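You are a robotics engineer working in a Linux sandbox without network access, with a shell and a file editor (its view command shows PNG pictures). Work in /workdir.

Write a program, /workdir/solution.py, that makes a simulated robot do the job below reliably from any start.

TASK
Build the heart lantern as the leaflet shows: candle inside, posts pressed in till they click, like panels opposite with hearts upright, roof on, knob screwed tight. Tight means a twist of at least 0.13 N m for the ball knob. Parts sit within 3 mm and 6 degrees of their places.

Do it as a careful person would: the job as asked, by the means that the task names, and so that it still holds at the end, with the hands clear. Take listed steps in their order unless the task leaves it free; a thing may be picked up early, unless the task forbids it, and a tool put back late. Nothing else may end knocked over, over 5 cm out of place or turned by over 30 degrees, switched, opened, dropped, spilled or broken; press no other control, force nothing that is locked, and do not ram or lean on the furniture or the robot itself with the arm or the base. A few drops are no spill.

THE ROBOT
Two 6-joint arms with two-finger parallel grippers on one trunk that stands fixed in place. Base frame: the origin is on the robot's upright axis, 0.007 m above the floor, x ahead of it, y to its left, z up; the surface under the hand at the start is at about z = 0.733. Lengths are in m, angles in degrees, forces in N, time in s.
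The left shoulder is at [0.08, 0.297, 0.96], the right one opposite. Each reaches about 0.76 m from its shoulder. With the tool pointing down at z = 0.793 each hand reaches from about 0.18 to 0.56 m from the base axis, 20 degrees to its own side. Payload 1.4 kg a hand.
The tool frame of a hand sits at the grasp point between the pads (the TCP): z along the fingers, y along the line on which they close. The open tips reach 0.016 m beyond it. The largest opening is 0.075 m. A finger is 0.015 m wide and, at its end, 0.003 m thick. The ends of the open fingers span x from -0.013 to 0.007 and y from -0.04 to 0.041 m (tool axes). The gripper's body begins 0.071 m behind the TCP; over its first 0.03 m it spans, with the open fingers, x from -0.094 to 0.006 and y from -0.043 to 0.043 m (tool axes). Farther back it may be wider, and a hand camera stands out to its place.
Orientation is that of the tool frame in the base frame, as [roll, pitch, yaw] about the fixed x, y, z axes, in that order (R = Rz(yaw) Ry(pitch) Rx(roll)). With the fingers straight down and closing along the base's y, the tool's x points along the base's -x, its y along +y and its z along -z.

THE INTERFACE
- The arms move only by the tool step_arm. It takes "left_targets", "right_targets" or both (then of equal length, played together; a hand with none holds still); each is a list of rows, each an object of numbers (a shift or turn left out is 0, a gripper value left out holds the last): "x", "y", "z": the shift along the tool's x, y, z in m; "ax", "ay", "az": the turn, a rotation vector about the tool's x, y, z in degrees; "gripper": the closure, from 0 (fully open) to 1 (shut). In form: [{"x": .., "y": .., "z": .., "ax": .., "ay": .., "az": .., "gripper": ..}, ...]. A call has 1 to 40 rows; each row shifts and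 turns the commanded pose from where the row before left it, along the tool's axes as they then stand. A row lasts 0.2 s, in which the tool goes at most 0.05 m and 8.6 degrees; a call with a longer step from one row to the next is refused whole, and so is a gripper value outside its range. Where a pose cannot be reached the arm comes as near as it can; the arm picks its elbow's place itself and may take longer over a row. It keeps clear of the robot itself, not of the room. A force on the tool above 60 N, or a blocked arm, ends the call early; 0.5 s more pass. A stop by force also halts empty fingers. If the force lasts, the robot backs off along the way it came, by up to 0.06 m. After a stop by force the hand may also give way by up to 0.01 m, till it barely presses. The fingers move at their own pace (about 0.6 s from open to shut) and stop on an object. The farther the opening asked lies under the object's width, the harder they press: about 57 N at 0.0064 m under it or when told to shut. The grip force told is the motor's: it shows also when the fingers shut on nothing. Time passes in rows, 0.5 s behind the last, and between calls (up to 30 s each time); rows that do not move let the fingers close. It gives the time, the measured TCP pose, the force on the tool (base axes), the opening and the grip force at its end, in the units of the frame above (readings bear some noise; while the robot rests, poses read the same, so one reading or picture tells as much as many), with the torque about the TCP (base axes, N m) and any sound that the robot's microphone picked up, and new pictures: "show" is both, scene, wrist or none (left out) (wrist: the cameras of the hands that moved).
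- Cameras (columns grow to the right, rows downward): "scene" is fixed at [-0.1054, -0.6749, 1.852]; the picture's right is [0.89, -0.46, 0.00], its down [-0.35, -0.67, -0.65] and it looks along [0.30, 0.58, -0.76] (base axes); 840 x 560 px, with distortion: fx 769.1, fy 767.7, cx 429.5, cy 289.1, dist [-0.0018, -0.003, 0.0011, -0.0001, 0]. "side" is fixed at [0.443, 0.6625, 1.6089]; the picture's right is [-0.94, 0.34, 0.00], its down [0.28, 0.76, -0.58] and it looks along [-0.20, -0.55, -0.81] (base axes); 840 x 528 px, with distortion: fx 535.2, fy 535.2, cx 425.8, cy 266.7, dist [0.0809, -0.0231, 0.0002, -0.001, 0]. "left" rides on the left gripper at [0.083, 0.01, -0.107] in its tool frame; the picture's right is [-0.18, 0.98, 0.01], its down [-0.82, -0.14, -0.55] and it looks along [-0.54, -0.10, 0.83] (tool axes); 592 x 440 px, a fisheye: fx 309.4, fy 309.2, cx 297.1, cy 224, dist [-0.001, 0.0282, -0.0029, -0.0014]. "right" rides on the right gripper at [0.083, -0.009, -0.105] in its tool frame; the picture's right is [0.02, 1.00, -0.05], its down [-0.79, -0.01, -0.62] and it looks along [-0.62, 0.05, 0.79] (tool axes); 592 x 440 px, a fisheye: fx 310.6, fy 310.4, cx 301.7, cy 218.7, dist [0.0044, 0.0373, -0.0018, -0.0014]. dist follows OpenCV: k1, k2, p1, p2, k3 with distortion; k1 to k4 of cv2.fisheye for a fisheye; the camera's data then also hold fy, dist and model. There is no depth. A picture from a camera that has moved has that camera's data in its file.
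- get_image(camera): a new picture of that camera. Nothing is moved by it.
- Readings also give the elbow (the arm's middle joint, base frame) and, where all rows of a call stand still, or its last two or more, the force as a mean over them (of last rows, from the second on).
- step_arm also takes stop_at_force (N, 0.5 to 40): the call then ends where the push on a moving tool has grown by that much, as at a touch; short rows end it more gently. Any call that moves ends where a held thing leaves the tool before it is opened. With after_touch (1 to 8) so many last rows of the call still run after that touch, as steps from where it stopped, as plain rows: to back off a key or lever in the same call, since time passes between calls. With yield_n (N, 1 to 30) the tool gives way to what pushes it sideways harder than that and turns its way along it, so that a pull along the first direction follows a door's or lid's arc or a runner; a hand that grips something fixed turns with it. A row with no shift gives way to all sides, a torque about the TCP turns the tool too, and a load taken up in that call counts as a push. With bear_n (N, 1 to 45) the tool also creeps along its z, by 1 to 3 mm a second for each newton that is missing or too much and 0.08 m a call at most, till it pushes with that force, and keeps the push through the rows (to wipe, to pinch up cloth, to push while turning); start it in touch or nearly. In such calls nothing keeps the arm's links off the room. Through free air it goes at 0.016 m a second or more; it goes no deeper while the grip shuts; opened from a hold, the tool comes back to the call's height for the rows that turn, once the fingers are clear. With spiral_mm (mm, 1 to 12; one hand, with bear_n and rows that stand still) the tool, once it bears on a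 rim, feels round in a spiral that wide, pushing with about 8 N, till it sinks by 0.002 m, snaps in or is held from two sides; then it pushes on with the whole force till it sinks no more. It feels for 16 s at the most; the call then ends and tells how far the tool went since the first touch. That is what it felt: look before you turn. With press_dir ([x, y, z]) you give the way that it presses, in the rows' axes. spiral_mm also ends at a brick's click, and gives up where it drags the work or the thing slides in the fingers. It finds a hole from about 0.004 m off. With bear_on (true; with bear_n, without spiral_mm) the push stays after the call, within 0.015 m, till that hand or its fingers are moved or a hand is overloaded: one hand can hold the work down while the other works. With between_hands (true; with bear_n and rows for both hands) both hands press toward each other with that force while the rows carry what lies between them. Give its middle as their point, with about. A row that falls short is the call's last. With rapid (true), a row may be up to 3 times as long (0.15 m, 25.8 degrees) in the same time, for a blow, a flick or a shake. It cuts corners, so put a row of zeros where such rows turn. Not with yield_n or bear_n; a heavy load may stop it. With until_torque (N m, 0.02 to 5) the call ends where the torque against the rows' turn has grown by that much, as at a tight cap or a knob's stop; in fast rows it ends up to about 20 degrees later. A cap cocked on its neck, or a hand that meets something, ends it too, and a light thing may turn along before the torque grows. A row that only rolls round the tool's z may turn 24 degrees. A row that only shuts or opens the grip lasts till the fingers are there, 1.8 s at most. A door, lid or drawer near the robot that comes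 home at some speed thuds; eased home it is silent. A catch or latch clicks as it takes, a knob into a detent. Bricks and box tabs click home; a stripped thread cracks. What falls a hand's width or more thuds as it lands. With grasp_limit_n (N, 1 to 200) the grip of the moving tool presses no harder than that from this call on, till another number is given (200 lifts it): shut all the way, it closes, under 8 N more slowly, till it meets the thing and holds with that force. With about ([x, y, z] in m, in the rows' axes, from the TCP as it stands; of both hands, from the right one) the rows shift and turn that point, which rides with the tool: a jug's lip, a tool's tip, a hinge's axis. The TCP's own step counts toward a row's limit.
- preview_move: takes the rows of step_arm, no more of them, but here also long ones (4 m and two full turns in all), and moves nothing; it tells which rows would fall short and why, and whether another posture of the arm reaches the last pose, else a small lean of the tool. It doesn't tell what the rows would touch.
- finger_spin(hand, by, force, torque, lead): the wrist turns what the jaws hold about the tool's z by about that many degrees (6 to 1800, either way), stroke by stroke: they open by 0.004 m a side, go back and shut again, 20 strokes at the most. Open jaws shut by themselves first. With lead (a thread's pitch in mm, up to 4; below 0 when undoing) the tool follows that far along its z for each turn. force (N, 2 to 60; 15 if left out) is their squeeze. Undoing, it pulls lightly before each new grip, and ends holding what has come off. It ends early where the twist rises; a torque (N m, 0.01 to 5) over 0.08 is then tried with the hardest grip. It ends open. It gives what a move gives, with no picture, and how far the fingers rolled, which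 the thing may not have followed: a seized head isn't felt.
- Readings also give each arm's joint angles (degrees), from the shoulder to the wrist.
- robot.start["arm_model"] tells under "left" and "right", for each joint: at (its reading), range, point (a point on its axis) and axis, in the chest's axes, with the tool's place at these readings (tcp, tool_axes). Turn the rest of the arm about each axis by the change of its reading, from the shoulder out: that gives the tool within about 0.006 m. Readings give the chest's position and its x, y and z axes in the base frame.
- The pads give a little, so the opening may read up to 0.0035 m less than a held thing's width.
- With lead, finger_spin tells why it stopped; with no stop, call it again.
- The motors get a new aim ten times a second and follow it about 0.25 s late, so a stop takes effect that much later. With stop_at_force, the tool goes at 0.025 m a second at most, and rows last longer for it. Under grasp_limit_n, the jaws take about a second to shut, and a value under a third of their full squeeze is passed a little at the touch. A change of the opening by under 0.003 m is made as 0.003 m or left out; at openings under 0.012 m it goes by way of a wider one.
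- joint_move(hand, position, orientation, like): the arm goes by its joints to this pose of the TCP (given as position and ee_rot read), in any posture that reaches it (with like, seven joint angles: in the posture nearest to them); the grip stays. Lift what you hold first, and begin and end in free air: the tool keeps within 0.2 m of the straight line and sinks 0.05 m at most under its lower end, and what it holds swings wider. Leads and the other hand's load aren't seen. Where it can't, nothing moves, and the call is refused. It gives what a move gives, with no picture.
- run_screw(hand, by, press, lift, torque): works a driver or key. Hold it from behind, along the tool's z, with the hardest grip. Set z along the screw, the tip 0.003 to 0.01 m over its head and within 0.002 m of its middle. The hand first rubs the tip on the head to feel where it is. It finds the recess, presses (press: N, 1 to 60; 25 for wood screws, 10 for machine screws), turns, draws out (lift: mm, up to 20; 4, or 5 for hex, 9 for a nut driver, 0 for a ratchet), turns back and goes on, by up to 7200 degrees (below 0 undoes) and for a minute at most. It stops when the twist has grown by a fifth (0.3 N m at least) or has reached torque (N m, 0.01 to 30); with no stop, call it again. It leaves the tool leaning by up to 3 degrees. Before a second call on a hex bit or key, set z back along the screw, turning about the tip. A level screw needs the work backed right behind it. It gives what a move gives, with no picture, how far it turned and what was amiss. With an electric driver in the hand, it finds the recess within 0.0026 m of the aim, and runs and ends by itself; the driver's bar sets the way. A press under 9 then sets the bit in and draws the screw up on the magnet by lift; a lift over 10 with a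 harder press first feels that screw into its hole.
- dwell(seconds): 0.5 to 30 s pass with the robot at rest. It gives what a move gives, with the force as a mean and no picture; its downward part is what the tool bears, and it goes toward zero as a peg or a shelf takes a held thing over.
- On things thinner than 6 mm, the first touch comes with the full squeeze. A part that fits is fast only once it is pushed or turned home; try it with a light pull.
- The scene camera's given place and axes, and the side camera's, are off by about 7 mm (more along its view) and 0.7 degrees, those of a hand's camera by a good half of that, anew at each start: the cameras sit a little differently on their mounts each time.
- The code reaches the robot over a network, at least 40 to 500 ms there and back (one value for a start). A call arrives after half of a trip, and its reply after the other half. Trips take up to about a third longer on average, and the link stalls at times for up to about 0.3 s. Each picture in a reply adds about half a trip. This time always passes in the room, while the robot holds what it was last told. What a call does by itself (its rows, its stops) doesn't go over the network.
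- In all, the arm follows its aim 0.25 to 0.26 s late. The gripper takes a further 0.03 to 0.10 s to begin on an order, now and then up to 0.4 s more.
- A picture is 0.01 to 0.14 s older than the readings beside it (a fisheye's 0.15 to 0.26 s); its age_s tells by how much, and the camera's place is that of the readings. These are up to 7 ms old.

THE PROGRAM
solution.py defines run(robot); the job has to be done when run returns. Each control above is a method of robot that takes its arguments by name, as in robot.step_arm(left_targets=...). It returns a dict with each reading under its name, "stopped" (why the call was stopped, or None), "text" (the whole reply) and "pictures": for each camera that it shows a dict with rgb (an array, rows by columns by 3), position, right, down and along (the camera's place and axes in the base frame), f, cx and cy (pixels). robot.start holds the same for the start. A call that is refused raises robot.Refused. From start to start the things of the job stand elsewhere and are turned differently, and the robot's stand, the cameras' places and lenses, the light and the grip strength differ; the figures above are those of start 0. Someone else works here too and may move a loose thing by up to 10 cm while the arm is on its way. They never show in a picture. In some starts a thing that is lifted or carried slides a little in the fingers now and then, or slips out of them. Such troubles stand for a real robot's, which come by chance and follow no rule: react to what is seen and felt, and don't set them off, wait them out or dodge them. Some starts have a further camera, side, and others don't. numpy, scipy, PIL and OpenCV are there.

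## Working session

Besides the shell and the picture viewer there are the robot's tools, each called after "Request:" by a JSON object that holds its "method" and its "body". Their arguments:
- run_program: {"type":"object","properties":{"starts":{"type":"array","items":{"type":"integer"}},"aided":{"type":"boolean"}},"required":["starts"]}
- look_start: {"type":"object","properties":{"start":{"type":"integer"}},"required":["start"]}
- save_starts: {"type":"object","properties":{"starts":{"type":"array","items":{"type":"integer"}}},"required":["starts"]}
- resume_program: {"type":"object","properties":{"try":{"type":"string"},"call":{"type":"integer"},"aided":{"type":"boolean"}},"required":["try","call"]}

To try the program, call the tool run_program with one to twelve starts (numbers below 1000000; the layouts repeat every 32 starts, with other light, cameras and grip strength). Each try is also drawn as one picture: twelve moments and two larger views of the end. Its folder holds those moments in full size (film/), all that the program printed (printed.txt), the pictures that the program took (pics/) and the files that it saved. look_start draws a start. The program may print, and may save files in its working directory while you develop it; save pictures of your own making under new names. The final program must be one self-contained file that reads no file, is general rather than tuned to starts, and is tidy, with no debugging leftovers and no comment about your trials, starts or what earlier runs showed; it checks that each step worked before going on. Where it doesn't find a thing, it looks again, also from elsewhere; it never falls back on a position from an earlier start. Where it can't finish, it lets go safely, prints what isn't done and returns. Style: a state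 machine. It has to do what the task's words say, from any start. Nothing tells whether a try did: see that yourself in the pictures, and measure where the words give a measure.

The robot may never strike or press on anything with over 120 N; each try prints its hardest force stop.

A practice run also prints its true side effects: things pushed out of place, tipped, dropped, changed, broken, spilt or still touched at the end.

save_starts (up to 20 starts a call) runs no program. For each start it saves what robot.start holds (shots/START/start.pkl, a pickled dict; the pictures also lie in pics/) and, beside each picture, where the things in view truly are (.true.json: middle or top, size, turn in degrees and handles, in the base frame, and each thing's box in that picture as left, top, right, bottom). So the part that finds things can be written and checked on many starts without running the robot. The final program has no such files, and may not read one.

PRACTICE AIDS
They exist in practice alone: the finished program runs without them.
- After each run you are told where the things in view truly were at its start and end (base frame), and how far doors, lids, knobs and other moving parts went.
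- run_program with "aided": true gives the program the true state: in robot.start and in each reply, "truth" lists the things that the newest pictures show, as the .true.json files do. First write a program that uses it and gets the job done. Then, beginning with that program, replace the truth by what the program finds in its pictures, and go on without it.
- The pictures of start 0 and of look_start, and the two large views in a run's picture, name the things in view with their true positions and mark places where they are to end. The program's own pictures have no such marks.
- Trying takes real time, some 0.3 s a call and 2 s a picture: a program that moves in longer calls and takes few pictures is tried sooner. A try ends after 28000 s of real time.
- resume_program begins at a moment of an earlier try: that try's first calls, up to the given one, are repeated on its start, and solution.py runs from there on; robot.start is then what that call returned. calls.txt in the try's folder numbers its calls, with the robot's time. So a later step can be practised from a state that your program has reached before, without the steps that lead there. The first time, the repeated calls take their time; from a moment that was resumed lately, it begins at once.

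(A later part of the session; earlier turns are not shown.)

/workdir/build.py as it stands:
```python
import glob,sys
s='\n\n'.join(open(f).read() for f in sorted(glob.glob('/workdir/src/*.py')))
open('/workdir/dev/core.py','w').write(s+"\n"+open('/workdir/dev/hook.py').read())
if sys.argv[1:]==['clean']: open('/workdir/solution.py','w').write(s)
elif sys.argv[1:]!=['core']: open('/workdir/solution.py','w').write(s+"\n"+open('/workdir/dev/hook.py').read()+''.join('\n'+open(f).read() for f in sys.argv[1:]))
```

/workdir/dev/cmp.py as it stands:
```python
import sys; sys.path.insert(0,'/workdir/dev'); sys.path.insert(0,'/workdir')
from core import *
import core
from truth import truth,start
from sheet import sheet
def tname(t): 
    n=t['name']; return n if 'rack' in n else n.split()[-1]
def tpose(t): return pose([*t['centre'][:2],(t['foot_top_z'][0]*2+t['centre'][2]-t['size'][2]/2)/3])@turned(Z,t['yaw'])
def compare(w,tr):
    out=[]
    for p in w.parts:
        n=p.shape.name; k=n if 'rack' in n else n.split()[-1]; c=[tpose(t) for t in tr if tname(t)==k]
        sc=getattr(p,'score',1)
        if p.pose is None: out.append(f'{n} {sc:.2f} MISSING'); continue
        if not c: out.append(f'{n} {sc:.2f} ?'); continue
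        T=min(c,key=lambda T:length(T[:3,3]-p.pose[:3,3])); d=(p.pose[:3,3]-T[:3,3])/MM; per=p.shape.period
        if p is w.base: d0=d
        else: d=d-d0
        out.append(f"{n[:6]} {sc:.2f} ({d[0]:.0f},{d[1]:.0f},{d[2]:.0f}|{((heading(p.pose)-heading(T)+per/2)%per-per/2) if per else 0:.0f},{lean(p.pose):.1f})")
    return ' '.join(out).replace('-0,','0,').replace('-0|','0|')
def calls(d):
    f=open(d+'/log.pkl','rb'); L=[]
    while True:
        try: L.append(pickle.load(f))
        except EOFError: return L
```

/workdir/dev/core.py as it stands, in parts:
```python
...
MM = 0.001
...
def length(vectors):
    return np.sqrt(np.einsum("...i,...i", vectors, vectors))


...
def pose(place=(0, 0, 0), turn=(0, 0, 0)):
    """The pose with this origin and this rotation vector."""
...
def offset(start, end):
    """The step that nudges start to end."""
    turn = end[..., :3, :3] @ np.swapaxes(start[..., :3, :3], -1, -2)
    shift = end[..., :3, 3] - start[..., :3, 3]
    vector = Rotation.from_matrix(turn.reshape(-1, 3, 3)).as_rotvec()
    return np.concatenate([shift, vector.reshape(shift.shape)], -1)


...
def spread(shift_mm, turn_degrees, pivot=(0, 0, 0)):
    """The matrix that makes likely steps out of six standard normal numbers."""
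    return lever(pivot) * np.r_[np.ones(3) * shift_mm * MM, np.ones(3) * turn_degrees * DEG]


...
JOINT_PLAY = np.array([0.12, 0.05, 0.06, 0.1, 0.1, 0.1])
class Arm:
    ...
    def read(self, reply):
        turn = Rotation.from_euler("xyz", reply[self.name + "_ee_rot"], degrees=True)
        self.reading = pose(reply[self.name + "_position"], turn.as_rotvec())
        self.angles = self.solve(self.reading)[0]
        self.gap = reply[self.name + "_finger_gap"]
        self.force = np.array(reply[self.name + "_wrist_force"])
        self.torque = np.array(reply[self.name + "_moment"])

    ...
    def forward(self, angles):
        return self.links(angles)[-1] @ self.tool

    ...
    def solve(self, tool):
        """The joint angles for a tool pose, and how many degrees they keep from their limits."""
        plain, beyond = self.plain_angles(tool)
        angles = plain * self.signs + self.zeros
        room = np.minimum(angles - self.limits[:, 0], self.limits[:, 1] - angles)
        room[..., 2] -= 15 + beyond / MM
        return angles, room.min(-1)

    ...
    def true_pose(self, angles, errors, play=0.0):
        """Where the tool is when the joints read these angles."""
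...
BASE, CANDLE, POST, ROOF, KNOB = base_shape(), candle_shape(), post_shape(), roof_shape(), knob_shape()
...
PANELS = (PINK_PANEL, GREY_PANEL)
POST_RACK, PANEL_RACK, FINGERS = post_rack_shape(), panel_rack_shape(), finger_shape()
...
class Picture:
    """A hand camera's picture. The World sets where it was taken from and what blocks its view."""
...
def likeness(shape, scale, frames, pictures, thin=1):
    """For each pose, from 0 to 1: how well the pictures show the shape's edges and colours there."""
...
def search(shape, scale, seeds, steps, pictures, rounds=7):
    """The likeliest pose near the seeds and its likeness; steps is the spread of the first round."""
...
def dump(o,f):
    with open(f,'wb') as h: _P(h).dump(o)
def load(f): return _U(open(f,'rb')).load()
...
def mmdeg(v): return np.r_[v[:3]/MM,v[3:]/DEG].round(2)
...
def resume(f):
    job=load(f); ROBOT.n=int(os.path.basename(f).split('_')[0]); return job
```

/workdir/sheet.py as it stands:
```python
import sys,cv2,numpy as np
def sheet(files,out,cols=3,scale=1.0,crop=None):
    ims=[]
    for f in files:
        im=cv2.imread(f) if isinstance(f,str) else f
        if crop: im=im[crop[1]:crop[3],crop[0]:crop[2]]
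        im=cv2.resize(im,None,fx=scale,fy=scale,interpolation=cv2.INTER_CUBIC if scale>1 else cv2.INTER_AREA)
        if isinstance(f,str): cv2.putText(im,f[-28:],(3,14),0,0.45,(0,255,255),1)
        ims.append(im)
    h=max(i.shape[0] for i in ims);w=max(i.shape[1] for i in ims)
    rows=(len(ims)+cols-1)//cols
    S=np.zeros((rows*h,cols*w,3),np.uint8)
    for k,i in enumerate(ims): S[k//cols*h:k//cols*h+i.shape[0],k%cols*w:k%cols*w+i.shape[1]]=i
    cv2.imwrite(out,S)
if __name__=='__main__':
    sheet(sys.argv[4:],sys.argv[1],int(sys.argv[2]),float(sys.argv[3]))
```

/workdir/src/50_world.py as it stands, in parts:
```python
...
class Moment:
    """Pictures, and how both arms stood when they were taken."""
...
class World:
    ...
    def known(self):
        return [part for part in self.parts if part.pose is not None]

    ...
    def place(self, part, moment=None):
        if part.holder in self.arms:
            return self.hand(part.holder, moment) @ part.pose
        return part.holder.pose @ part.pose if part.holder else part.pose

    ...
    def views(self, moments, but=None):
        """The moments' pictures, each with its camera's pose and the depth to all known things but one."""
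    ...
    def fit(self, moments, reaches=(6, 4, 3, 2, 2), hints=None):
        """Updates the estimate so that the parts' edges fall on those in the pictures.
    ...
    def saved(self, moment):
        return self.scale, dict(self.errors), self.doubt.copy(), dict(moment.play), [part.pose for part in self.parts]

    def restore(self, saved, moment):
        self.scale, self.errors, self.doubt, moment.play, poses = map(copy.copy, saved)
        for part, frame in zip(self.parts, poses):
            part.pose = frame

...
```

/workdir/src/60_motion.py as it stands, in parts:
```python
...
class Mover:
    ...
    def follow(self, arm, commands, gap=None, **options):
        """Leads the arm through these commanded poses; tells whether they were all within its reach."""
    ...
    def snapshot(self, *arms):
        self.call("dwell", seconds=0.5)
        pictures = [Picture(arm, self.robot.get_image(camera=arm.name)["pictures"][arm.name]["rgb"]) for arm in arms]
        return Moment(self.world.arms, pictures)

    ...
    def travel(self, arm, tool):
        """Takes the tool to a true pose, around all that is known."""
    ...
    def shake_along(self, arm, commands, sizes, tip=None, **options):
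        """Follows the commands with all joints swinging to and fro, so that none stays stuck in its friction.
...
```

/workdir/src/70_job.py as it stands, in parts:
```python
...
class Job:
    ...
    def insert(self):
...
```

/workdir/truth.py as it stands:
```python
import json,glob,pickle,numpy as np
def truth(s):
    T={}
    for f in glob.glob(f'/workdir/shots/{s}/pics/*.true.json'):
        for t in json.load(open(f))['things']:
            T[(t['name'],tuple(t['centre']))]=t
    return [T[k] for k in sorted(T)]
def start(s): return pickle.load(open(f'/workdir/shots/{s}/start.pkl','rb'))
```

```bash
cd /workdir && export OMP_NUM_THREADS=1 OPENBLAS_NUM_THREADS=1 && cat > /tmp/a.py <<'EOF'
import sys; sys.path.insert(0,'/workdir/dev')
from cmp import *
L=calls('runs/025_start0')
for rng,h in ((range(154,163),'left'),(range(198,210),'left'),(range(245,259),'right')):
    for i in rng:
        n,k,r=L[i]; print(i,n,r[h+'_position'],r[h+'_ee_rot'],r[h+'_wrist_force'],r[h+'_finger_gap'],r[h+'_joint angles'] if i in(245,252) else '')
print(L[253][2]['text'][:400]); print(L[245][2]['left_position'],L[245][2]['left_joint angles'])
EOF
python3 /tmp/a.py; grep -v STATE runs/025_start3/dbg.txt | tail -42 | head -32 | cut -c1-200
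```

```text
154 step_arm [0.4301, 0.2401, 0.8841] [-179.8, 17.9, -158.4] [2.9, -1.6, 4.0] 0.02 
155 step_arm [0.43, 0.2395, 0.8833] [-179.8, 17.8, -158.5] [-0.2, -0.2, 4.6] 0.02 
156 step_arm [0.4294, 0.2393, 0.8828] [-179.8, 17.9, -158.5] [0.8, -0.7, 8.9] 0.02 
157 step_arm [0.429, 0.2386, 0.8822] [-179.9, 17.7, -158.5] [0.1, 0.0, 9.8] 0.02 
158 step_arm [0.4291, 0.2394, 0.8817] [-179.9, 17.4, -158.5] [1.0, -0.1, 13.1] 0.02 
159 step_arm [0.4279, 0.2397, 0.881] [-180.0, 17.2, -158.4] [0.5, -0.9, 14.1] 0.02 
160 step_arm [0.4276, 0.2394, 0.8805] [-180.0, 17.2, -158.6] [1.8, 0.9, 19.0] 0.02 
161 step_arm [0.4275, 0.2405, 0.879] [-180.0, 17.1, -158.5] [-0.8, -0.5, 21.4] 0.02 
162 step_arm [0.43, 0.2406, 0.8823] [-179.7, 17.7, -158.3] [-4.4, -0.5, -0.1] 0.02 
198 step_arm [0.4669, 0.136, 0.8835] [176.6, 31.2, 109.9] [1.5, -1.1, 5.0] 0.0202 
199 step_arm [0.4658, 0.1364, 0.8826] [176.7, 31.1, 110.0] [-0.3, 0.1, 5.1] 0.0202 
200 step_arm [0.4654, 0.1359, 0.882] [176.7, 31.0, 109.9] [0.9, 0.1, 7.9] 0.0202 
201 step_arm [0.4645, 0.136, 0.8812] [176.9, 30.8, 110.0] [1.4, -0.5, 10.3] 0.0202 
202 step_arm [0.464, 0.1371, 0.8801] [177.1, 30.5, 110.1] [-1.0, -0.3, 11.7] 0.0202 
203 step_arm [0.4636, 0.1375, 0.8792] [177.2, 30.4, 110.3] [-0.3, -0.1, 16.6] 0.0202 
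204 step_arm [0.4623, 0.1379, 0.8778] [177.5, 30.3, 110.3] [1.2, 0.2, 18.6] 0.0202 
205 step_arm [0.4619, 0.1385, 0.8762] [178.0, 29.9, 110.6] [-0.5, 0.6, 20.9] 0.0202 
206 step_arm [0.4613, 0.1385, 0.8748] [178.2, 29.7, 110.7] [1.3, -0.5, 24.8] 0.0202 
207 step_arm [0.4597, 0.1384, 0.8709] [178.5, 29.6, 110.7] [1.6, -1.0, 26.2] 0.0202 
208 step_arm [0.4593, 0.1387, 0.8701] [178.6, 29.5, 110.7] [-0.7, -0.8, 27.2] 0.0202 
209 step_arm [0.466, 0.1357, 0.8837] [176.8, 31.3, 109.8] [1.4, -0.5, 1.7] 0.0202 
245 step_arm [0.3285, 0.1995, 0.8814] [175.9, 34.5, -162.0] [1.4, 3.8, 3.1] 0.0202 [65.2, 53.2, 0.0, 52.8, 46.0, 111.5, 40.5]
246 step_arm [0.3279, 0.1996, 0.8802] [176.0, 34.3, -161.8] [0.0, 0.5, 5.4] 0.0202 
247 step_arm [0.3274, 0.1995, 0.8791] [176.1, 34.2, -161.6] [0.2, -0.7, 8.4] 0.0202 
248 step_arm [0.3273, 0.1989, 0.8781] [176.3, 33.9, -161.5] [-1.1, -2.9, 9.9] 0.0202 
249 step_arm [0.3266, 0.1982, 0.8772] [176.4, 33.8, -161.4] [-0.5, 2.0, 14.5] 0.0202 
250 step_arm [0.3258, 0.1981, 0.8759] [176.8, 33.5, -161.3] [-0.5, -3.4, 15.4] 0.0202 
251 step_arm [0.3258, 0.1967, 0.8745] [176.7, 33.5, -161.3] [0.1, -0.5, 20.2] 0.0202 
252 step_arm [0.3244, 0.1962, 0.873] [177.0, 33.3, -161.0] [-0.1, 0.5, 20.3] 0.0202 [65.4, 53.6, 0.0, 53.5, 46.4, 111.2, 40.4]
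253 step_arm [0.3248, 0.1961, 0.8732] [177.0, 33.4, -161.1] [-1.5, -2.1, 19.6] 0.0202 
254 step_arm [0.3248, 0.1961, 0.8732] [177.0, 33.4, -161.1] [-0.2, -0.3, 19.3] 0.0202 
255 step_arm [0.3248, 0.1961, 0.8732] [177.0, 33.4, -161.1] [-0.5, -1.4, 19.4] 0.0202 
256 step_arm [0.3248, 0.1961, 0.8732] [177.0, 33.4, -161.1] [0.4, -1.2, 20.2] 0.0202 
257 step_arm [0.3248, 0.1961, 0.8732] [177.0, 33.3, -161.1] [-0.1, -1.6, 19.6] 0.0202 
258 step_arm [0.3021, 0.1702, 0.8149] [-176.3, 25.5, -157.5] [3.1, 5.1, -0.6] 0.0392 
time_s: 527.9
left_position: [0.2307, 0.3239, 0.9412]
left_ee_rot: [-172.3, 42.3, 151.3]
left_wrist_force: [-0.2, -0.5, 0.6]
left_moment: [0.0, 0.07, 0.01]
left_finger_gap: 0.0392
left_finger_force: 0.2
left_joint angles: [-35.8, -34.4, 0.0, 141.1, 60.5, 48.7, -62.6]
left_elbow: [-0.0449, 0.2239, 1.178]
right_position: [0.3248, 0.1961, 0.8732]
right_ee_rot: [177.0, 33.4, -161.1]
right_wrist_force:
[0.2307, 0.324, 0.9412] [-35.8, -34.4, 0.0, 141.1, 60.5, 48.7, -62.6]
245    SITS [-0.05 -0.14 -0.06 -0.06 0.06 0.15]
247 PLAN pink panel right seat 0 tilt 25 -0.03
252   look pink panel [0.4 0.74 0.75] [8.8 -10.3 -2.8 -0.8 -0.8 -1.1] 
258   look pink panel [0.53 0.62 0.63] [-1. 10.6 -5. 0.7 1.8 0.9] 
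259    gap 0.0034 4.0 55.7
263   look pink panel [0.55 0.8 0.63] [-0.4 1.6 -1.7 -0.2 -0.5 -0.1] 
268   look pink panel [0.54 0.89 0.68] [4.2 -1.2 -8.4 0.1 -0.4 0] base [0.83 0.83 0.4] [-0.1 -0.1 0 0 0 0.2] 
273   look pink panel [0.85 0] [0 0.1 0.2 0 0 0.1] base [0.87 0] [-0.2 0.3 0.1 0 0 0] 
274    PECK [-1.6 -1.4 -9.6 -0.6 0.8 0.1]
275    down [-1.4 0.7 0.4 -0.1 0.2 0.2]
281   look pink panel [0.8 0.83 0.67] [0.1 -1. -0.3 -0.1 0.3 -0.5] base [0.88 0] [-0.1 0.1 0.1 0 0 0] 
281    SITS [-0.16 0.41 0.11 -0.09 0.45 -0.4]
283 PLAN grey panel left seat 3 tilt 40 -0.17
288   look grey panel [0.85 0.91 0.64] [-1.5 -2.4 1. -1.9 -2.5 -0.7] 
294   look grey panel [0.81 0.65 0.53] [0.4 -0.4 -0.4 -1.1 0.7 0.4] 
295    gap 0.0031 4.0 55.6
299   look grey panel [0.85 0] [-0.2 0.2 -0.6 0 0.4 0.1] 
304   look grey panel [0.9 0] [-1.9 -0.8 3.2 0.2 1.5 -0.1] base [0.89 0] [-0.1 0.8 0.1 0 0 0.2] 
310    approach [2.6 -0.9 2.2 -0.3 -0.4 0]
313   look grey panel [0.9 0] [0 -0.1 0.2 0.1 0 0] base [0.88 0] [0.2 0.1 0 0 0 0] 
314    PECK [-2.8 0.1 -13.6 0.7 0.8 -0.1]
315    down [-0.8 0.6 -0.5 0.1 0.1 -0.1]
321   look grey panel [0.93 0] [0.2 -0.5 -0.8 -0.1 -0.1 0.2] base [0.89 0] [-0.1 -0.1 0 0 0 0.1] 
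321    SITS [0.75 -0.05 -0.16 -0.05 -0.17 0.23]
323 PLAN pink panel right seat 2 tilt 40 -0.58
328   look pink panel [0.15 0.22 0.09] [4.5 4.1 -5. -0.6 0.2 -5.3] MISSING
328 Traceback (most recent call last):
  File "solution.py", line 1715, in run
    try: _G['_run'](ROBOT)
         ~~~~~~~~~~^^^^^^^
  File "solution.py", line 1734, in _run
    job=Job(robot); drive(job,job.survey)
```

View /workdir/runs/025_start0/film.png

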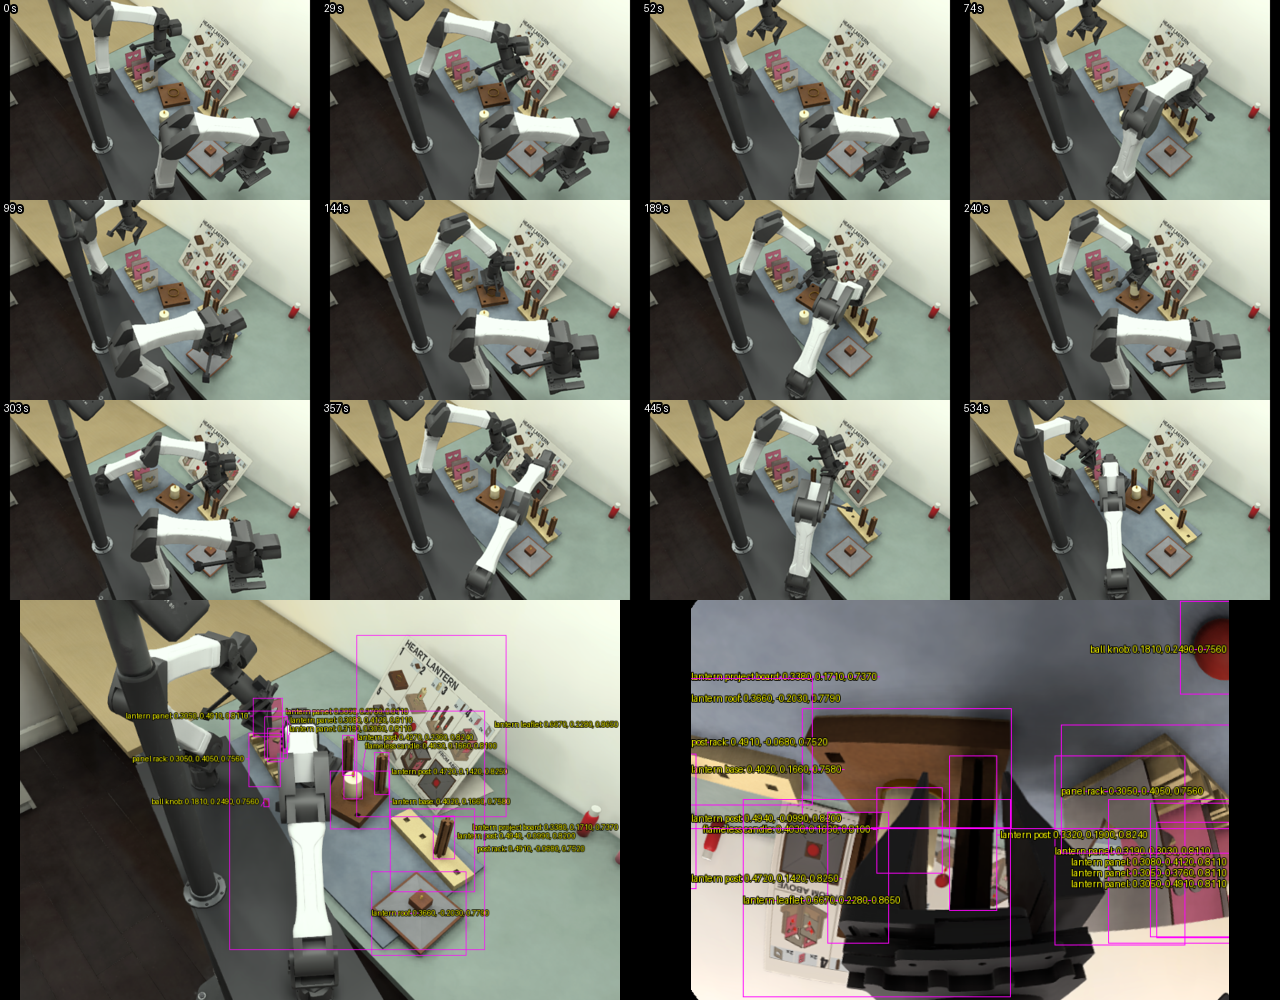

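```bash
cd /workdir
python3 - <<'EOF'
import cv2,numpy as np
ims=[cv2.imread(f'/workdir/runs/025_start3/dbg/{n}.jpg') for n in (252,258,263,328)]
ims=[cv2.resize(i[:,1184:],None,fx=.65,fy=.65,interpolation=cv2.INTER_AREA) for i in ims]
cv2.imwrite('/workdir/v/a.jpg',np.vstack([np.hstack(ims[:2]),np.hstack(ims[2:])]))
EOF
```

```text
(no output)
```

View /workdir/v/a.jpg

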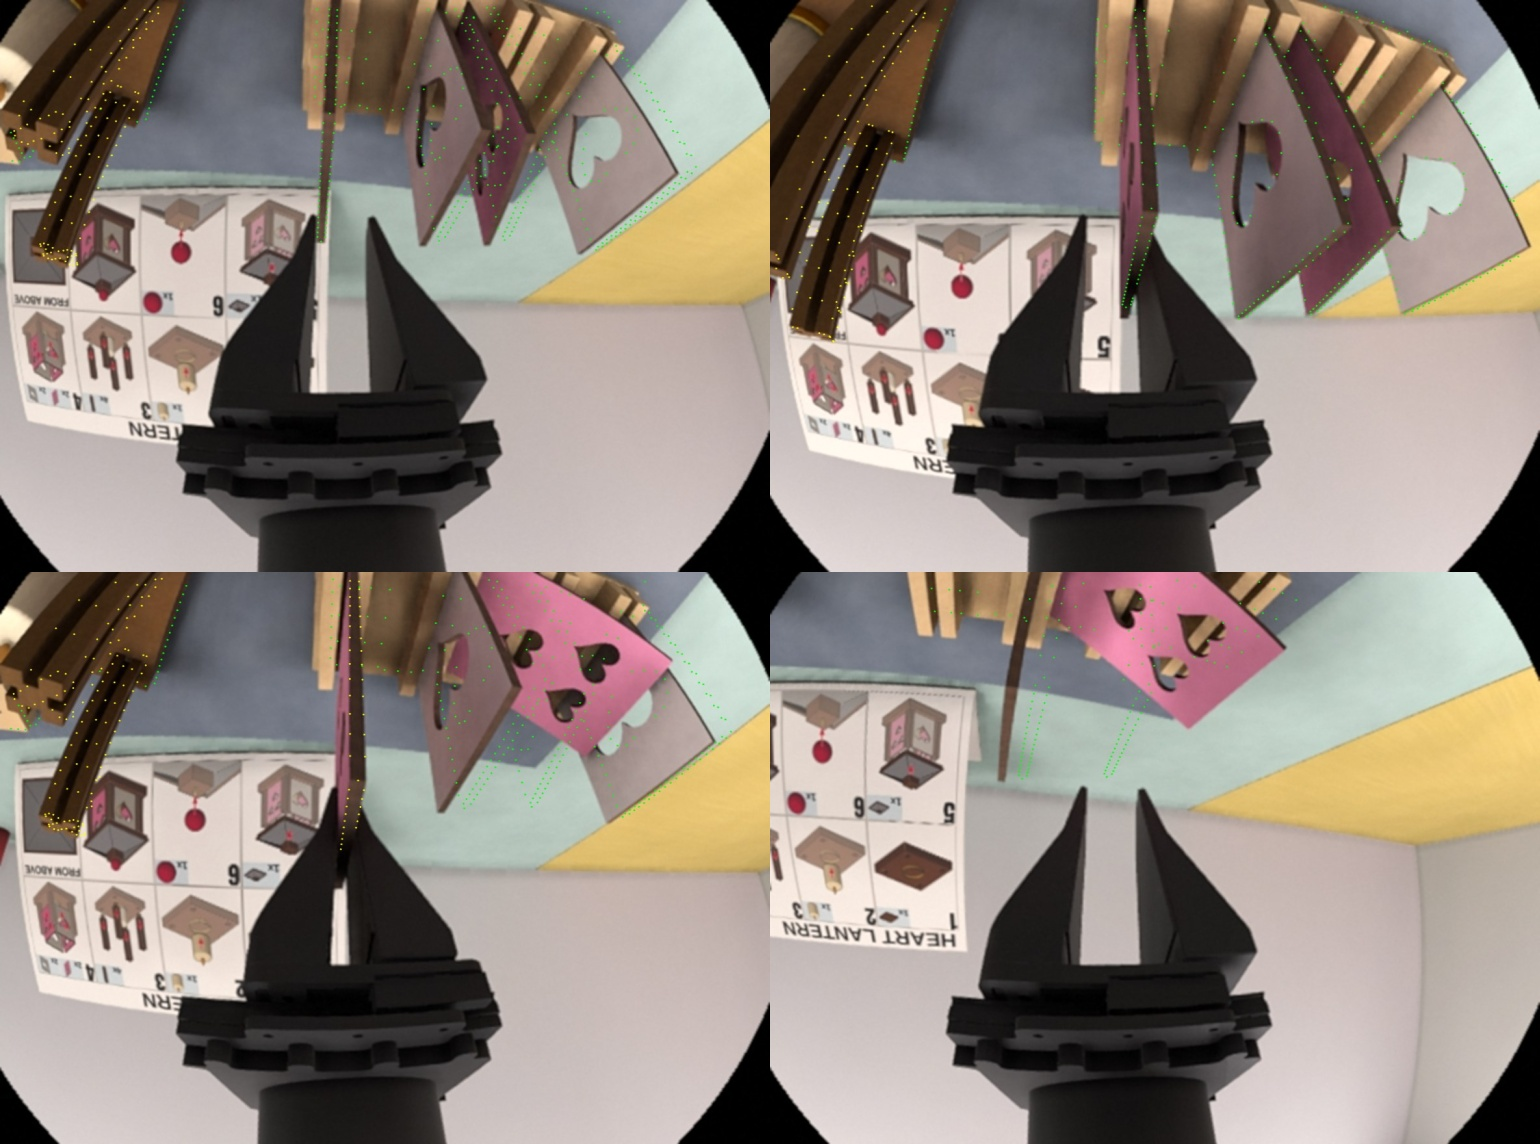

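```bash
cd /workdir && export OMP_NUM_THREADS=1 OPENBLAS_NUM_THREADS=1 && cat > /tmp/a.py <<'EOF'
import sys,glob; sys.path.insert(0,'/workdir/dev')
from cmp import *
d='runs/025_start3'
fs=sorted(glob.glob(d+'/st/*.pkl'))
j=load([f for f in fs if '/252_' in f][0]); q=j.arms[1].angles; print(q, j.arms[1].play)
j=load([f for f in fs if '/263_' in f][0]); ref=j.arms[1].true_pose(q,j.world.errors[j.arms[1]]); print(j.arms[1].play)
for f in fs[1:]:
    if not any(k in f for k in('choose','take','line_up')): continue
    j=load(f); a=j.arms[1]; w=j.world
    E=np.random.multivariate_normal(w.errors[a],w.doubt[w.columns[a],w.columns[a]],100)
    sd=offset(ref,a.true_pose(q,E)).std(0)
    print(f.split('/')[-1][:8],mmdeg(offset(ref,a.true_pose(q,w.errors[a]))).round(1),mmdeg(sd).round(1)[:3],(w.parts[-1].pose[:3,3]/MM).round(1),(w.base.pose[:3,3]/MM).round(1),round(w.scale,3))
EOF
python3 /tmp/a.py; grep -E "SURVEY|PROSP|best" runs/025_start3/dbg.txt; ls runs/025_start3/pics | head -5;  ls runs/025_start3/pics | wc -l
```

```text
[ 40.69  58.22  34.73  71.99 109.77  43.18] [-0.01  0.01  0.   -0.02  0.01  0.02]
[-0.01 -0.01 -0.02 -0.06 -0.03  0.03]
050_choo [-1.4  0.   0.9  0.  -0.  -0.1] [1.3 1.1 1.4] [485.7 110.8 751.3] [ 419.9 -134.3  752.2] 1.008
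055_take [-1.5 -0.2  0.6  0.  -0.  -0.1] [1.4 1.3 1.1] [485.7 111.  751.3] [ 420.  -134.2  752.1] 1.008
066_line [-1.6 -0.3  0.2 -0.   0.  -0.1] [1.3 1.2 1. ] [485.7 111.1 751.2] [ 420.  -134.2  752. ] 1.009
085_choo [-1.2 -0.3  0.   0.   0.  -0.1] [1.2 1.1 1.1] [486.  111.  751.5] [ 419.7 -134.   752.1] 1.008
090_take [-1.2 -0.3 -0.   0.   0.  -0.1] [1.4 1.  1.1] [486.  111.  751.5] [ 419.7 -134.   752. ] 1.008
101_line [-1.2 -0.2 -0.1  0.   0.  -0. ] [1.4 1.1 1.1] [486.  110.9 751.5] [ 419.7 -134.   752. ] 1.008
126_choo [-1.3 -0.1  0.   0.   0.  -0.1] [1.4 1.  1. ] [485.6 111.1 751.4] [ 419.8 -133.8  752.1] 1.008
131_take [-1.3 -0.1  0.1  0.   0.  -0.1] [1.5 1.1 1. ] [485.6 111.  751.5] [ 419.9 -133.7  752.1] 1.008
143_line [-1.2 -0.1  0.1  0.1  0.  -0.1] [1.6 1.3 1.1] [485.8 110.9 751.5] [ 419.9 -133.7  752.2] 1.008
166_choo [-0.8 -0.4  0.1 -0.   0.  -0. ] [1.1 1.1 0.9] [486.2 110.8 751.4] [ 420.8 -134.5  752. ] 1.009
171_take [-0.8 -0.4  0.1 -0.   0.  -0. ] [1.3 1.1 1. ] [486.2 111.  751.4] [ 420.4 -134.4  752. ] 1.008
182_line [-0.8 -0.4  0.1  0.   0.  -0. ] [1.3 1.1 1.1] [486.2 111.2 751.4] [ 420.3 -134.3  752. ] 1.008
205_choo [-0.2 -0.3  0.1 -0.  -0.   0. ] [1.5 1.1 1.1] [485.9 111.1 751.3] [ 420.8 -134.   752. ] 1.008
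210_take [-0.2 -0.2  0.1 -0.   0.  -0. ] [1.4 1.1 1.1] [486.  111.2 751.3] [ 420.8 -134.   752. ] 1.008
221_line [-0.2 -0.2  0.1 -0.  -0.  -0. ] [1.4 1.  1. ] [486.  111.3 751.4] [ 420.7 -134.   752. ] 1.008
247_choo [ 0.  -0.2  0.  -0.   0.   0. ] [1.4 1.  0.9] [486.  110.9 751.3] [ 420.4 -133.6  752. ] 1.008
252_take [ 0.2 -0.2 -0.  -0.   0.   0. ] [1.2 1.  1. ] [486.1 110.9 751.3] [ 420.4 -133.7  752. ] 1.008
263_line [0. 0. 0. 0. 0. 0.] [1.3 1.  1.1] [486.4 110.9 751.3] [ 420.8 -133.5  752. ] 1.008
283_choo [-0.3  0.  -0.  -0.   0.   0.1] [1.1 1.  0.9] [486.6 111.2 751.4] [ 420.4 -133.2  752.2] 1.008
288_take [-0.2  0.1 -0.  -0.   0.   0.1] [1.1 1.1 1. ] [486.7 111.4 751.4] [ 420.4 -133.4  752.1] 1.008
299_line [-0.2  0.2 -0.  -0.   0.   0.1] [1.3 1.1 1.1] [486.7 111.7 751.4] [ 420.4 -133.6  752.1] 1.008
323_choo [-0.2  0.2 -0.2 -0.   0.   0.1] [1.3 1.1 1. ] [487.  110.7 751.3] [ 420.4 -132.8  752.2] 1.008
50 SURVEY 1.008 []
50 PROSPECTS -2.8
50    best -0.4
000_left.json
000_left.png
000_right.json
000_right.png
000_scene.json
212
```

```bash
cd /workdir && export OMP_NUM_THREADS=1 OPENBLAS_NUM_THREADS=1 && cat > /tmp/a.py <<'EOF'
import sys,glob; sys.path.insert(0,'/workdir/dev')
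from cmp import *
d='runs/025_start3'
L=calls(d); h='right'
for i in range(248,264):
    n,k,r=L[i]; print(i,n,r.get('time_s'),r.get(h+'_position'),r.get(h+'_ee_rot'),r.get(h+'_wrist_force'),r.get(h+'_joint angles'),{c:(np.round(p['position'],4).tolist(),p.get('age_s')) for c,p in r['pictures'].items() if c==h})
EOF
python3 /tmp/a.py; ls runs/025_start3/pics | grep -E "^(25|26)" | head; sed -n 250,254p runs/025_start3/calls.txt | cut -c1-200
```

```text
248 step_arm 504.5 [0.2543, -0.4191, 1.0153] [-177.6, 11.7, 151.2] [-0.2, 0.6, -0.2] [-29.7, -10.3, 0.0, 105.0, 73.5, 92.2, -0.9] {}
249 step_arm 510.9 [0.4764, 0.0191, 0.9069] [-176.3, 24.5, 175.5] [6.2, 6.0, 1.5] [40.5, 58.1, 0.0, 34.7, 72.0, 109.7, 43.1] {}
250 dwell 512.1 [0.4752, 0.0202, 0.9059] [-176.2, 24.4, 175.7] [0.3, 0.8, 0.7] [40.7, 58.2, 0.0, 34.8, 72.0, 109.8, 43.2] {}
251 get_image None None None None None {}
252 get_image None None None None None {'right': ([0.3578, 0.0266, 0.9696], 0.239)}
253 step_arm 514.5 [0.4815, 0.0126, 0.9025] [-175.4, 25.1, 175.4] [5.3, 3.0, 1.6] [39.9, 57.9, 0.0, 36.3, 70.7, 110.7, 42.8] {}
254 step_arm 516.5 [0.482, 0.0135, 0.864] [-175.8, 25.3, 175.3] [4.0, 3.6, 0.9] [39.9, 56.1, 0.0, 48.5, 59.8, 110.6, 42.8] {}
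255 step_arm 520.3 [0.4827, 0.0111, 0.8591] [-175.2, 25.2, 175.0] [-5.6, -4.6, -0.6] [39.8, 56.6, 0.0, 48.6, 59.7, 111.0, 43.0] {}
256 dwell 521.6 [0.4822, 0.0118, 0.8595] [-175.3, 25.2, 175.0] [-1.2, 0.0, -0.3] [39.9, 56.5, 0.0, 48.7, 59.7, 111.0, 43.1] {}
257 get_image None None None None None {}
258 get_image None None None None None {'right': ([0.364, 0.0214, 0.9216], 0.238)}
259 step_arm 524.4 [0.4825, 0.0134, 0.8601] [-175.7, 25.3, 175.0] [-0.5, -0.1, -0.9] [39.9, 56.5, 0.0, 48.5, 59.6, 110.7, 43.1] {}
260 step_arm 527.5 [0.4839, 0.0097, 0.9017] [-175.5, 25.2, 174.6] [-8.0, -6.4, -2.7] [39.5, 57.6, 0.0, 37.0, 70.1, 110.8, 43.1] {}
261 dwell 528.8 [0.484, 0.01, 0.9022] [-175.6, 25.3, 174.5] [-1.2, -2.0, -1.5] [39.5, 57.6, 0.0, 37.0, 70.1, 110.8, 43.2] {}
262 get_image None None None None None {}
263 get_image None None None None None {'right': ([0.3656, 0.02, 0.9638], 0.229)}
254_left.json
254_left.png
255_right.json
255_right.png
259_left.json
259_left.png
260_right.json
260_right.png
265_left.json
265_left.png
250 512.1 s dwell
251 512.4 s get_image
252 512.9 s get_image
253 514.5 s step_arm
254 516.5 s step_arm
```

```bash
cd /workdir && export OMP_NUM_THREADS=1 OPENBLAS_NUM_THREADS=1 && cat >> dev/cmp.py <<'EOF'
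import glob
from PIL import Image
def state_at(d,n):
    return load([f for f in sorted(glob.glob(d+'/st/*.pkl')) if int(f.split('/')[-1].split('_')[0])<=n][-1])
def moment_at(d,n,j,L):
    """the look that ended with call n"""
    for a in j.arms: a.read(L[n-2][2])
    return Moment(j.arms,[Picture(a,np.array(Image.open(f'{d}/pics/{n+2+k:03d}_{a.name}.png').convert('RGB'))) for k,a in enumerate(j.arms)])
EOF
ls runs/025_start3/pics | grep png | head -30 | tr '\n' ' '; cat runs/025_start3/pics/255_right.json | head -c 400;  grep -n "look" runs/025_start3/dbg.txt | cut -c1-12 | head -5
```

```text
000_left.png 000_right.png 000_scene.png 000_side.png 003_left.png 007_left.png 011_left.png 015_left.png 019_left.png 023_left.png 027_left.png 031_left.png 036_right.png 040_right.png 044_right.png 048_right.png 052_right.png 056_right.png 060_right.png 064_right.png 072_left.png 073_right.png 079_left.png 080_right.png 085_left.png 086_right.png 091_left.png 092_right.png 095_left.png 096_right.png {"position": [0.4728, -0.2922, 0.9523], "right": [0.9799, -0.1995, -0.002], "down": [-0.1054, -0.5263, 0.8438], "along": [-0.1693, -0.8266, -0.5367], "f": 279.6, "cx": 282.8, "cy": 206.8, "fy": 279.4, "dist": [0.0174, 0.0298, -0.0017, -0.002], "model": "fisheye", "age_s": 0.224}8:55   look 
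10:61   look
12:66   look
14:71   look
15:75   look
```

```bash
cd /workdir && export OMP_NUM_THREADS=1 OPENBLAS_NUM_THREADS=1 && python3 - <<'EOF'
s=open('dev/cmp.py').read(); s=s[:s.index('def moment_at')]
s+='''def pic_at(d,n,L):
    fs=sorted((f for f in glob.glob(d+'/pics/*.png') if '/000_' not in f),key=lambda f:int(f.split('/')[-1].split('_')[0]))
    return np.array(Image.open(fs[sum(c[0]=='get_image' for c in L[:n])]).convert('RGB'))
def moment_at(d,n,j,L):
    """the look that ended with call n"""
    for a in j.arms: a.read(L[n-2][2])
    return Moment(j.arms,[Picture(a,pic_at(d,n-1+k,L)) for k,a in enumerate(j.arms)])
'''
open('dev/cmp.py','w').write(s)
EOF
cat > /tmp/a.py <<'EOF'
import sys,glob; sys.path.insert(0,'/workdir/dev')
from cmp import *
d='runs/025_start3'
L=calls(d)
for n in (252,258,263):
    j=state_at(d,247); w=j.world; m=moment_at(d,n,j,L); a=j.arms[1]
    for p in w.known():
        V=w.views([m],but=p)[1:]
        F=w.place(p); s0=likeness(p.shape,w.scale,F[None],V)[0]
        if p.shape in (*PANELS,PANEL_RACK,POST,BASE):
            G,s=search(p.shape,w.scale,F[None],spread((5,5,0),0),V); print(n,p.shape.name,round(s0,2),round(s,2),mmdeg(offset(F,G))[:2])
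EOF
python3 /tmp/a.py
```

```text
252 base 0.11 0.31 [-19.37   8.46]
252 post 0.28 0.58 [ 3.76 -9.95]
252 post 0.04 0.04 [0. 0.]
252 post 0.04 0.04 [0. 0.]
252 post 0.27 0.52 [  2.89 -11.82]
252 pink panel 0.08 0.75 [ 4.8  -8.54]
252 grey panel 0.26 0.66 [ 7.3  -7.21]
252 pink panel 0.09 0.66 [ 5.49 -8.35]
252 grey panel 0.12 0.61 [ 5.44 -7.9 ]
252 panel rack 0.22 0.64 [ 7.37 -9.08]
258 base 0.22 0.24 [-0.31  0.08]
258 post 0.57 0.68 [ 3.86 -5.52]
258 post 0.04 0.04 [0. 0.]
258 post 0.04 0.04 [0. 0.]
258 post 0.44 0.51 [ 2.48 -3.76]
258 pink panel 0.44 0.66 [ 1.83 -0.99]
258 grey panel 0.67 0.75 [ 3.01 -1.41]
258 pink panel 0.44 0.66 [ 2.57 -1.07]
258 grey panel 0.44 0.55 [ 2.05 -0.58]
258 panel rack 0.65 0.65 [ 2.95 -0.85]
263 base 0.11 0.32 [-18.02  10.95]
263 post 0.28 0.72 [ 2.28 -5.89]
263 post 0.04 0.04 [0. 0.]
263 post 0.04 0.04 [0. 0.]
263 post 0.28 0.55 [ 2.33 -9.22]
263 pink panel 0.09 0.57 [10.04 -7.25]
263 grey panel 0.26 0.53 [ 8.81 -6.23]
263 pink panel 0.11 0.15 [-2.2  -2.06]
263 grey panel 0.07 0.53 [  4.43 -11.04]
263 panel rack 0.1 0.38 [  6.18 -10.33]
```

```bash
cd /workdir && export OMP_NUM_THREADS=1 OPENBLAS_NUM_THREADS=1 && cat > /tmp/a.py <<'EOF'
import sys,glob,re; sys.path.insert(0,'/workdir/dev')
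from cmp import *
d=sys.argv[1]
L=calls(d)
core.JOINT_PLAY[:]=.6
for n in eval(sys.argv[2]):
    j=state_at(d,247 if 247<n<264 and 'start3' in d else n); w=j.world; m=moment_at(d,n,j,L); a=j.arms[int(sys.argv[3])]; m.pictures=[m.pictures[int(sys.argv[3])]]
    S=w.saved(m); res=[]
    for k,v in [(0,0),(0,.5),(0,1),(0,-.5),(0,-1),(4,1.5),(4,-1.5)]:
        w.restore(S,m); m.play[a]=np.eye(6)[k]*v
        ag=w.fit([m],(8,6,4,3,2,2)); res.append((sum(ag.values()),m.play[a]))
    s,p=max(res,key=lambda r:r[0]); print(n,round(s,2),round(res[0][0],2),p,a.angles.round(0))
EOF
python3 /tmp/a.py runs/025_start3 "(252,258,263,268,273,281,328,210,221)" 1;  python3 /tmp/a.py runs/025_start0 "(123,130,137,142,175,181)" 0
```

```text
252 6.64 2.24 [ 0.92  0.49 -0.75  0.12 -0.08 -0.06] [ 41.  58.  35.  72. 110.  43.]
258 6.88 6.88 [ 0.2  -0.23  0.51 -0.29  0.02  0.09] [ 40.  57.  48.  60. 111.  43.]
263 4.65 3.35 [ 1.12  0.37 -0.61  0.23  0.3   0.27] [ 40.  58.  37.  70. 111.  43.]
268 5.87 5.87 [ 0.04  0.21 -0.25  0.27 -0.26 -0.66] [ 30.  12.  82.  65.  83. -21.]
273 6.22 6.19 [-0.17 -0.25  0.16  0.12 -0.42 -0.59] [ 30.  13.  86.  60.  83. -21.]
281 8.08 8.01 [-0.09 -0.    0.08  0.04 -0.05 -0.19] [ 30.  14. 103.  43.  83. -21.]
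328 0.97 0.69 [ 1.07  0.19 -0.12  0.17  0.44 -0.62] [ 49.  61.  33.  56. 117.  35.]
210 2.57 2.55 [ 0.07  0.06 -0.12  0.05  0.01  0.07] [-13.  34.  73.  76. 107.  86.]
221 2.72 2.72 [ 0.06  0.01 -0.02 -0.06 -0.02 -0.01] [-13.  33.  79.  73. 107.  95.]
123 6.86 6.86 [-0.1  -0.06  0.16 -0.13 -0.02  0.04] [ 23.  17. 104.  47. 101.  43.]
130 6.3 4.08 [ 0.38 -0.59  1.51 -0.35 -0.02  0.31] [33. 59. 28. 77. 99. 34.]
137 5.59 5.59 [ 0.06 -0.52  1.   -0.48  0.05  0.12] [33. 56. 43. 65. 99. 33.]
142 7.18 7.18 [ 0.   -0.26  0.52 -0.15  0.04  0.04] [33. 58. 33. 73. 99. 33.]
175 5.36 5.36 [-0.04 -0.03  0.07 -0.05 -0.05 -0.  ] [ 42.  56.  35.  64. 112.  42.]
181 5.23 5.23 [-0.02  0.05 -0.03 -0.06 -0.02 -0.08] [ 42.  53.  51.  51. 112.  42.]
```

```bash
cd /workdir && cat > dev/x4.py <<'EOF'
def _run(robot):
    job=resume('/workdir/runs/025_start3/st/247_choose.pkl'); mover,world=job.mover,job.world; arm=job.arms[1]; out=[]
    far=np.array([40.7,52,30,72,105,43.]); near=np.array([40.7,25,60,72,105,43.])
    mover.travel(arm,arm.true_pose(near,world.errors[arm]))
    def go(q,pace=5):
        a=arm.solve(arm.command)[0]; mover.follow(arm,[*arm.forward(np.linspace(a,q,int(length(q-a)/pace)+2)[1:]),arm.forward(q)])
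    def shot(tag): out.append((tag,mover.snapshot(arm)))
    for q0 in (near,far):
        for j1 in (10,30,40,50):
            q=q0.copy(); q[0]=j1
            for s in (1,-1):
                go(q-np.eye(6)[0]*8*s); go(q); shot(f'fast{s:+d}')
                mover.shake_along(arm,np.array([arm.forward(q)]*14),np.linspace(1.6,.3,14)); shot('shake')
    q=far.copy(); go(q)
    for dq in (1,1,1,-.5,-.5,-.5,-.5,-.5,-.5,.5,.5,.5,.5):
        q[0]+=dq; go(q,.1); shot(f'slow{dq}')
    dump((job,out),'x4.pkl')
EOF
python3 build.py dev/x4.py
```

```text
(no output)
```

Request:
{"method": "resume_program", "body": {"try": "025_start3", "call": 247}}

```text
start 3: the program ran to its end; ended at 735 s after 153 calls; force stops 0; side effects: none; picture: runs/026_start3/film.png
truly, at the start (base frame, m): lantern base middle [0.414, -0.138, 0.765], turned -128.0 degrees; flameless candle middle [0.542, -0.157, 0.791], turned 54.0 degrees; lantern panel middle [0.491, 0.189, 0.817], turned 173.0 degrees; lantern panel middle [0.478, 0.107, 0.817], turned -174.0 degrees; lantern panel middle [0.472, 0.024, 0.817], turned 173.0 degrees; lantern panel middle [0.478, 0.079, 0.817], turned 173.0 degrees; lantern roof middle [0.278, -0.47, 0.786], turned 110.0 degrees; lantern post middle [0.438, -0.462, 0.825], turned -107.0 degrees; lantern post middle [0.456, -0.405, 0.825], turned -11.0 degrees; lantern post middle [0.473, -0.347, 0.825], turned 162.0 degrees; lantern post middle [0.491, -0.289, 0.825], turned 67.0 degrees; ball knob middle [0.307, -0.05, 0.764], turned 29.0 degrees; post rack middle [0.464, -0.376, 0.76], turned 73.0 degrees; lantern project board middle [0.416, -0.137, 0.746], turned -101.0 degrees; panel rack middle [0.481, 0.106, 0.764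], turned -97.0 degrees
truly, at the end (base frame, m): lantern base middle [0.414, -0.138, 0.765], turned -128.0 degrees; flameless candle middle [0.414, -0.137, 0.815], turned 101.0 degrees; lantern panel middle [0.491, 0.189, 0.817], turned 173.0 degrees; lantern panel middle [0.478, 0.107, 0.817], turned -174.0 degrees; lantern panel middle [0.472, 0.024, 0.817], turned 173.0 degrees; lantern panel middle [0.478, 0.079, 0.817], turned 173.0 degrees; lantern roof middle [0.278, -0.47, 0.786], turned 110.0 degrees; lantern post middle [0.405, -0.067, 0.828], turned -39.0 degrees; lantern post middle [0.485, -0.129, 0.828], turned 142.0 degrees; lantern post middle [0.422, -0.208, 0.828], turned 52.0 degrees; lantern post middle [0.343, -0.146, 0.828], turned -38.0 degrees; ball knob middle [0.307, -0.05, 0.764], turned 29.0 degrees; panel rack middle [0.481, 0.106, 0.764], turned -97.0 degrees; lantern project board middle [0.416, -0.137, 0.746], turned -101.0 degrees; lantern leaflet middle [0.708, -0.197, 0.869], turned -96.0 degrees
```

```bash
cd /workdir && export OMP_NUM_THREADS=1 OPENBLAS_NUM_THREADS=1 && cat > /tmp/a.py <<'EOF'
import sys,glob,re; sys.path.insert(0,'/workdir/dev')
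from cmp import *
j,out=load('runs/026_start3/x4.pkl'); w=j.world; a=j.arms[1]
core.JOINT_PLAY[:]=.6,.15,.15,.1,.1,.1
for tag,m in out:
    S=w.saved(m); res=[]
    for k,v in [(0,0),(0,.5),(0,1),(0,-.5)]:
        w.restore(S,m); m.play[a]=np.eye(6)[k]*v
        ag=w.fit([m],(8,6,4,3,2,2)); res.append((sum(ag.values()),m.play[a]))
    w.restore(S,m)
    s,p=max(res,key=lambda r:r[0]); print(tag,round(s,1),p,m.angles[a].round(1)[:3])
EOF
python3 /tmp/a.py
```

```text
fast+1 0.9 [ 0.07  0.06 -0.02 -0.05 -0.02 -0.  ] [ 9.8 25.2 59.7]
shake 1.0 [ 0.16  0.05 -0.01 -0.03 -0.02 -0.  ] [10.  25.2 60.1]
fast-1 0.9 [ 0.19  0.05 -0.02 -0.04 -0.03  0.01] [10.1 24.9 60.9]
shake 0.9 [ 0.14  0.04 -0.01 -0.04 -0.02 -0.  ] [10.  24.9 60.4]
fast+1 7.1 [ 0.03 -0.04 -0.02 -0.   -0.08  0.01] [29.6 25.  59.9]
shake 7.2 [ 0.08 -0.03 -0.    0.   -0.08  0.05] [30.  25.2 59.8]
fast-1 7.2 [ 0.26  0.03 -0.02 -0.01 -0.03  0.05] [30.2 25.2 60. ]
shake 6.8 [ 0.19 -0.02 -0.01 -0.02 -0.09  0.04] [29.9 25.  60.3]
fast+1 9.7 [ 0.04 -0.08  0.02  0.01 -0.05  0.06] [39.8 25.1 59.7]
shake 9.6 [ 0.26 -0.06 -0.    0.02 -0.03  0.05] [40.  24.7 60.5]
fast-1 9.7 [ 0.23 -0.05  0.   -0.   -0.02  0.04] [39.9 25.4 59.5]
shake 9.5 [ 0.13 -0.03 -0.01  0.01  0.01  0.09] [40.  24.8 60.4]
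fast+1 8.9 [ 0.09 -0.07 -0.    0.03  0.02  0.1 ] [49.8 24.9 60.1]
shake 10.0 [ 0.25 -0.07  0.04  0.05  0.02  0.15] [49.9 24.9 60.4]
fast-1 9.7 [ 0.26 -0.03  0.02  0.02  0.02  0.13] [50.1 24.9 60.4]
shake 9.8 [ 0.25 -0.05  0.01  0.03  0.03  0.08] [50.1 24.9 60.5]
fast+1 0.0 [0. 0. 0. 0. 0. 0.] [ 9.9 51.4 31.8]
shake 0.0 [0. 0. 0. 0. 0. 0.] [10.  51.9 30.7]
fast-1 0.0 [0. 0. 0. 0. 0. 0.] [10.1 51.7 30.8]
shake 0.0 [0. 0. 0. 0. 0. 0.] [10.1 52.2 29.3]
fast+1 1.5 [ 1.19 -0.19  0.03  0.1  -0.02 -0.01] [29.8 51.8 29.8]
shake 1.4 [ 1.19 -0.2   0.05  0.12 -0.02 -0.06] [30.  51.1 31.9]
fast-1 1.1 [ 1.1  -0.19 -0.04  0.04 -0.05  0.05] [30.1 52.4 28.8]
shake 1.2 [ 1.27 -0.21  0.03  0.11 -0.02 -0.03] [29.9 52.1 29.5]
fast+1 6.4 [ 0.96  0.18 -0.14 -0.14 -0.06 -0.03] [39.7 51.5 32.4]
shake 2.6 [ 0.92  0.12 -0.01 -0.08 -0.17 -0.03] [40.1 52.2 30.2]
fast-1 2.3 [ 1.21 -0.08 -0.01  0.03  0.01 -0.14] [40.2 52.8 29.5]
shake 2.3 [ 1.01  0.04  0.   -0.02 -0.07  0.02] [40.1 52.2 30.3]
fast+1 5.2 [ 0.88  0.11 -0.08 -0.1  -0.02  0.03] [50.  51.5 31.4]
shake 4.1 [ 1.18  0.05 -0.08 -0.06  0.02  0.08] [50.  51.8 30.9]
fast-1 2.2 [ 1.04 -0.14 -0.03 -0.   -0.22 -0.06] [50.3 52.6 28.7]
shake 5.2 [ 1.01  0.12 -0.09 -0.1  -0.    0.05] [49.9 51.6 30.7]
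slow1 3.7 [ 1.16  0.08 -0.1  -0.11 -0.06  0.02] [41.6 52.1 29.8]
slow1 3.2 [ 0.98 -0.03 -0.06 -0.07 -0.2   0.02] [42.6 51.8 30.1]
slow1 5.7 [ 1.03  0.18 -0.13 -0.14 -0.02  0.02] [43.4 51.2 31.4]
slow-0.5 3.2 [ 1.01 -0.07 -0.05 -0.05 -0.24  0.04] [43.2 51.6 30.3]
slow-0.5 2.9 [ 0.94  0.12 -0.01 -0.09 -0.2  -0.03] [42.8 51.7 30.4]
slow-0.5 2.9 [ 0.92  0.14 -0.01 -0.1  -0.22 -0.03] [42.4 51.7 30.7]
slow-0.5 2.9 [ 1.06  0.06 -0.01 -0.05 -0.13  0.04] [41.9 51.7 30.4]
slow-0.5 2.7 [ 0.97  0.09  0.   -0.06 -0.16 -0.  ] [41.3 51.7 30.7]
slow-0.5 2.5 [ 1.03  0.07 -0.   -0.05 -0.1  -0.  ] [40.9 51.7 30.6]
slow0.5 5.5 [ 1.13  0.17 -0.14 -0.15 -0.06 -0.05] [41.2 51.8 30.8]
slow0.5 4.3 [ 1.13  0.11 -0.12 -0.13 -0.05 -0.  ] [41.5 51.8 30.4]
slow0.5 2.6 [ 0.87 -0.03 -0.03 -0.06 -0.32 -0.01] [42.1 52.4 29.1]
slow0.5 2.6 [ 0.95 -0.07 -0.07 -0.06 -0.25  0.02] [42.6 52.2 29.4]
```

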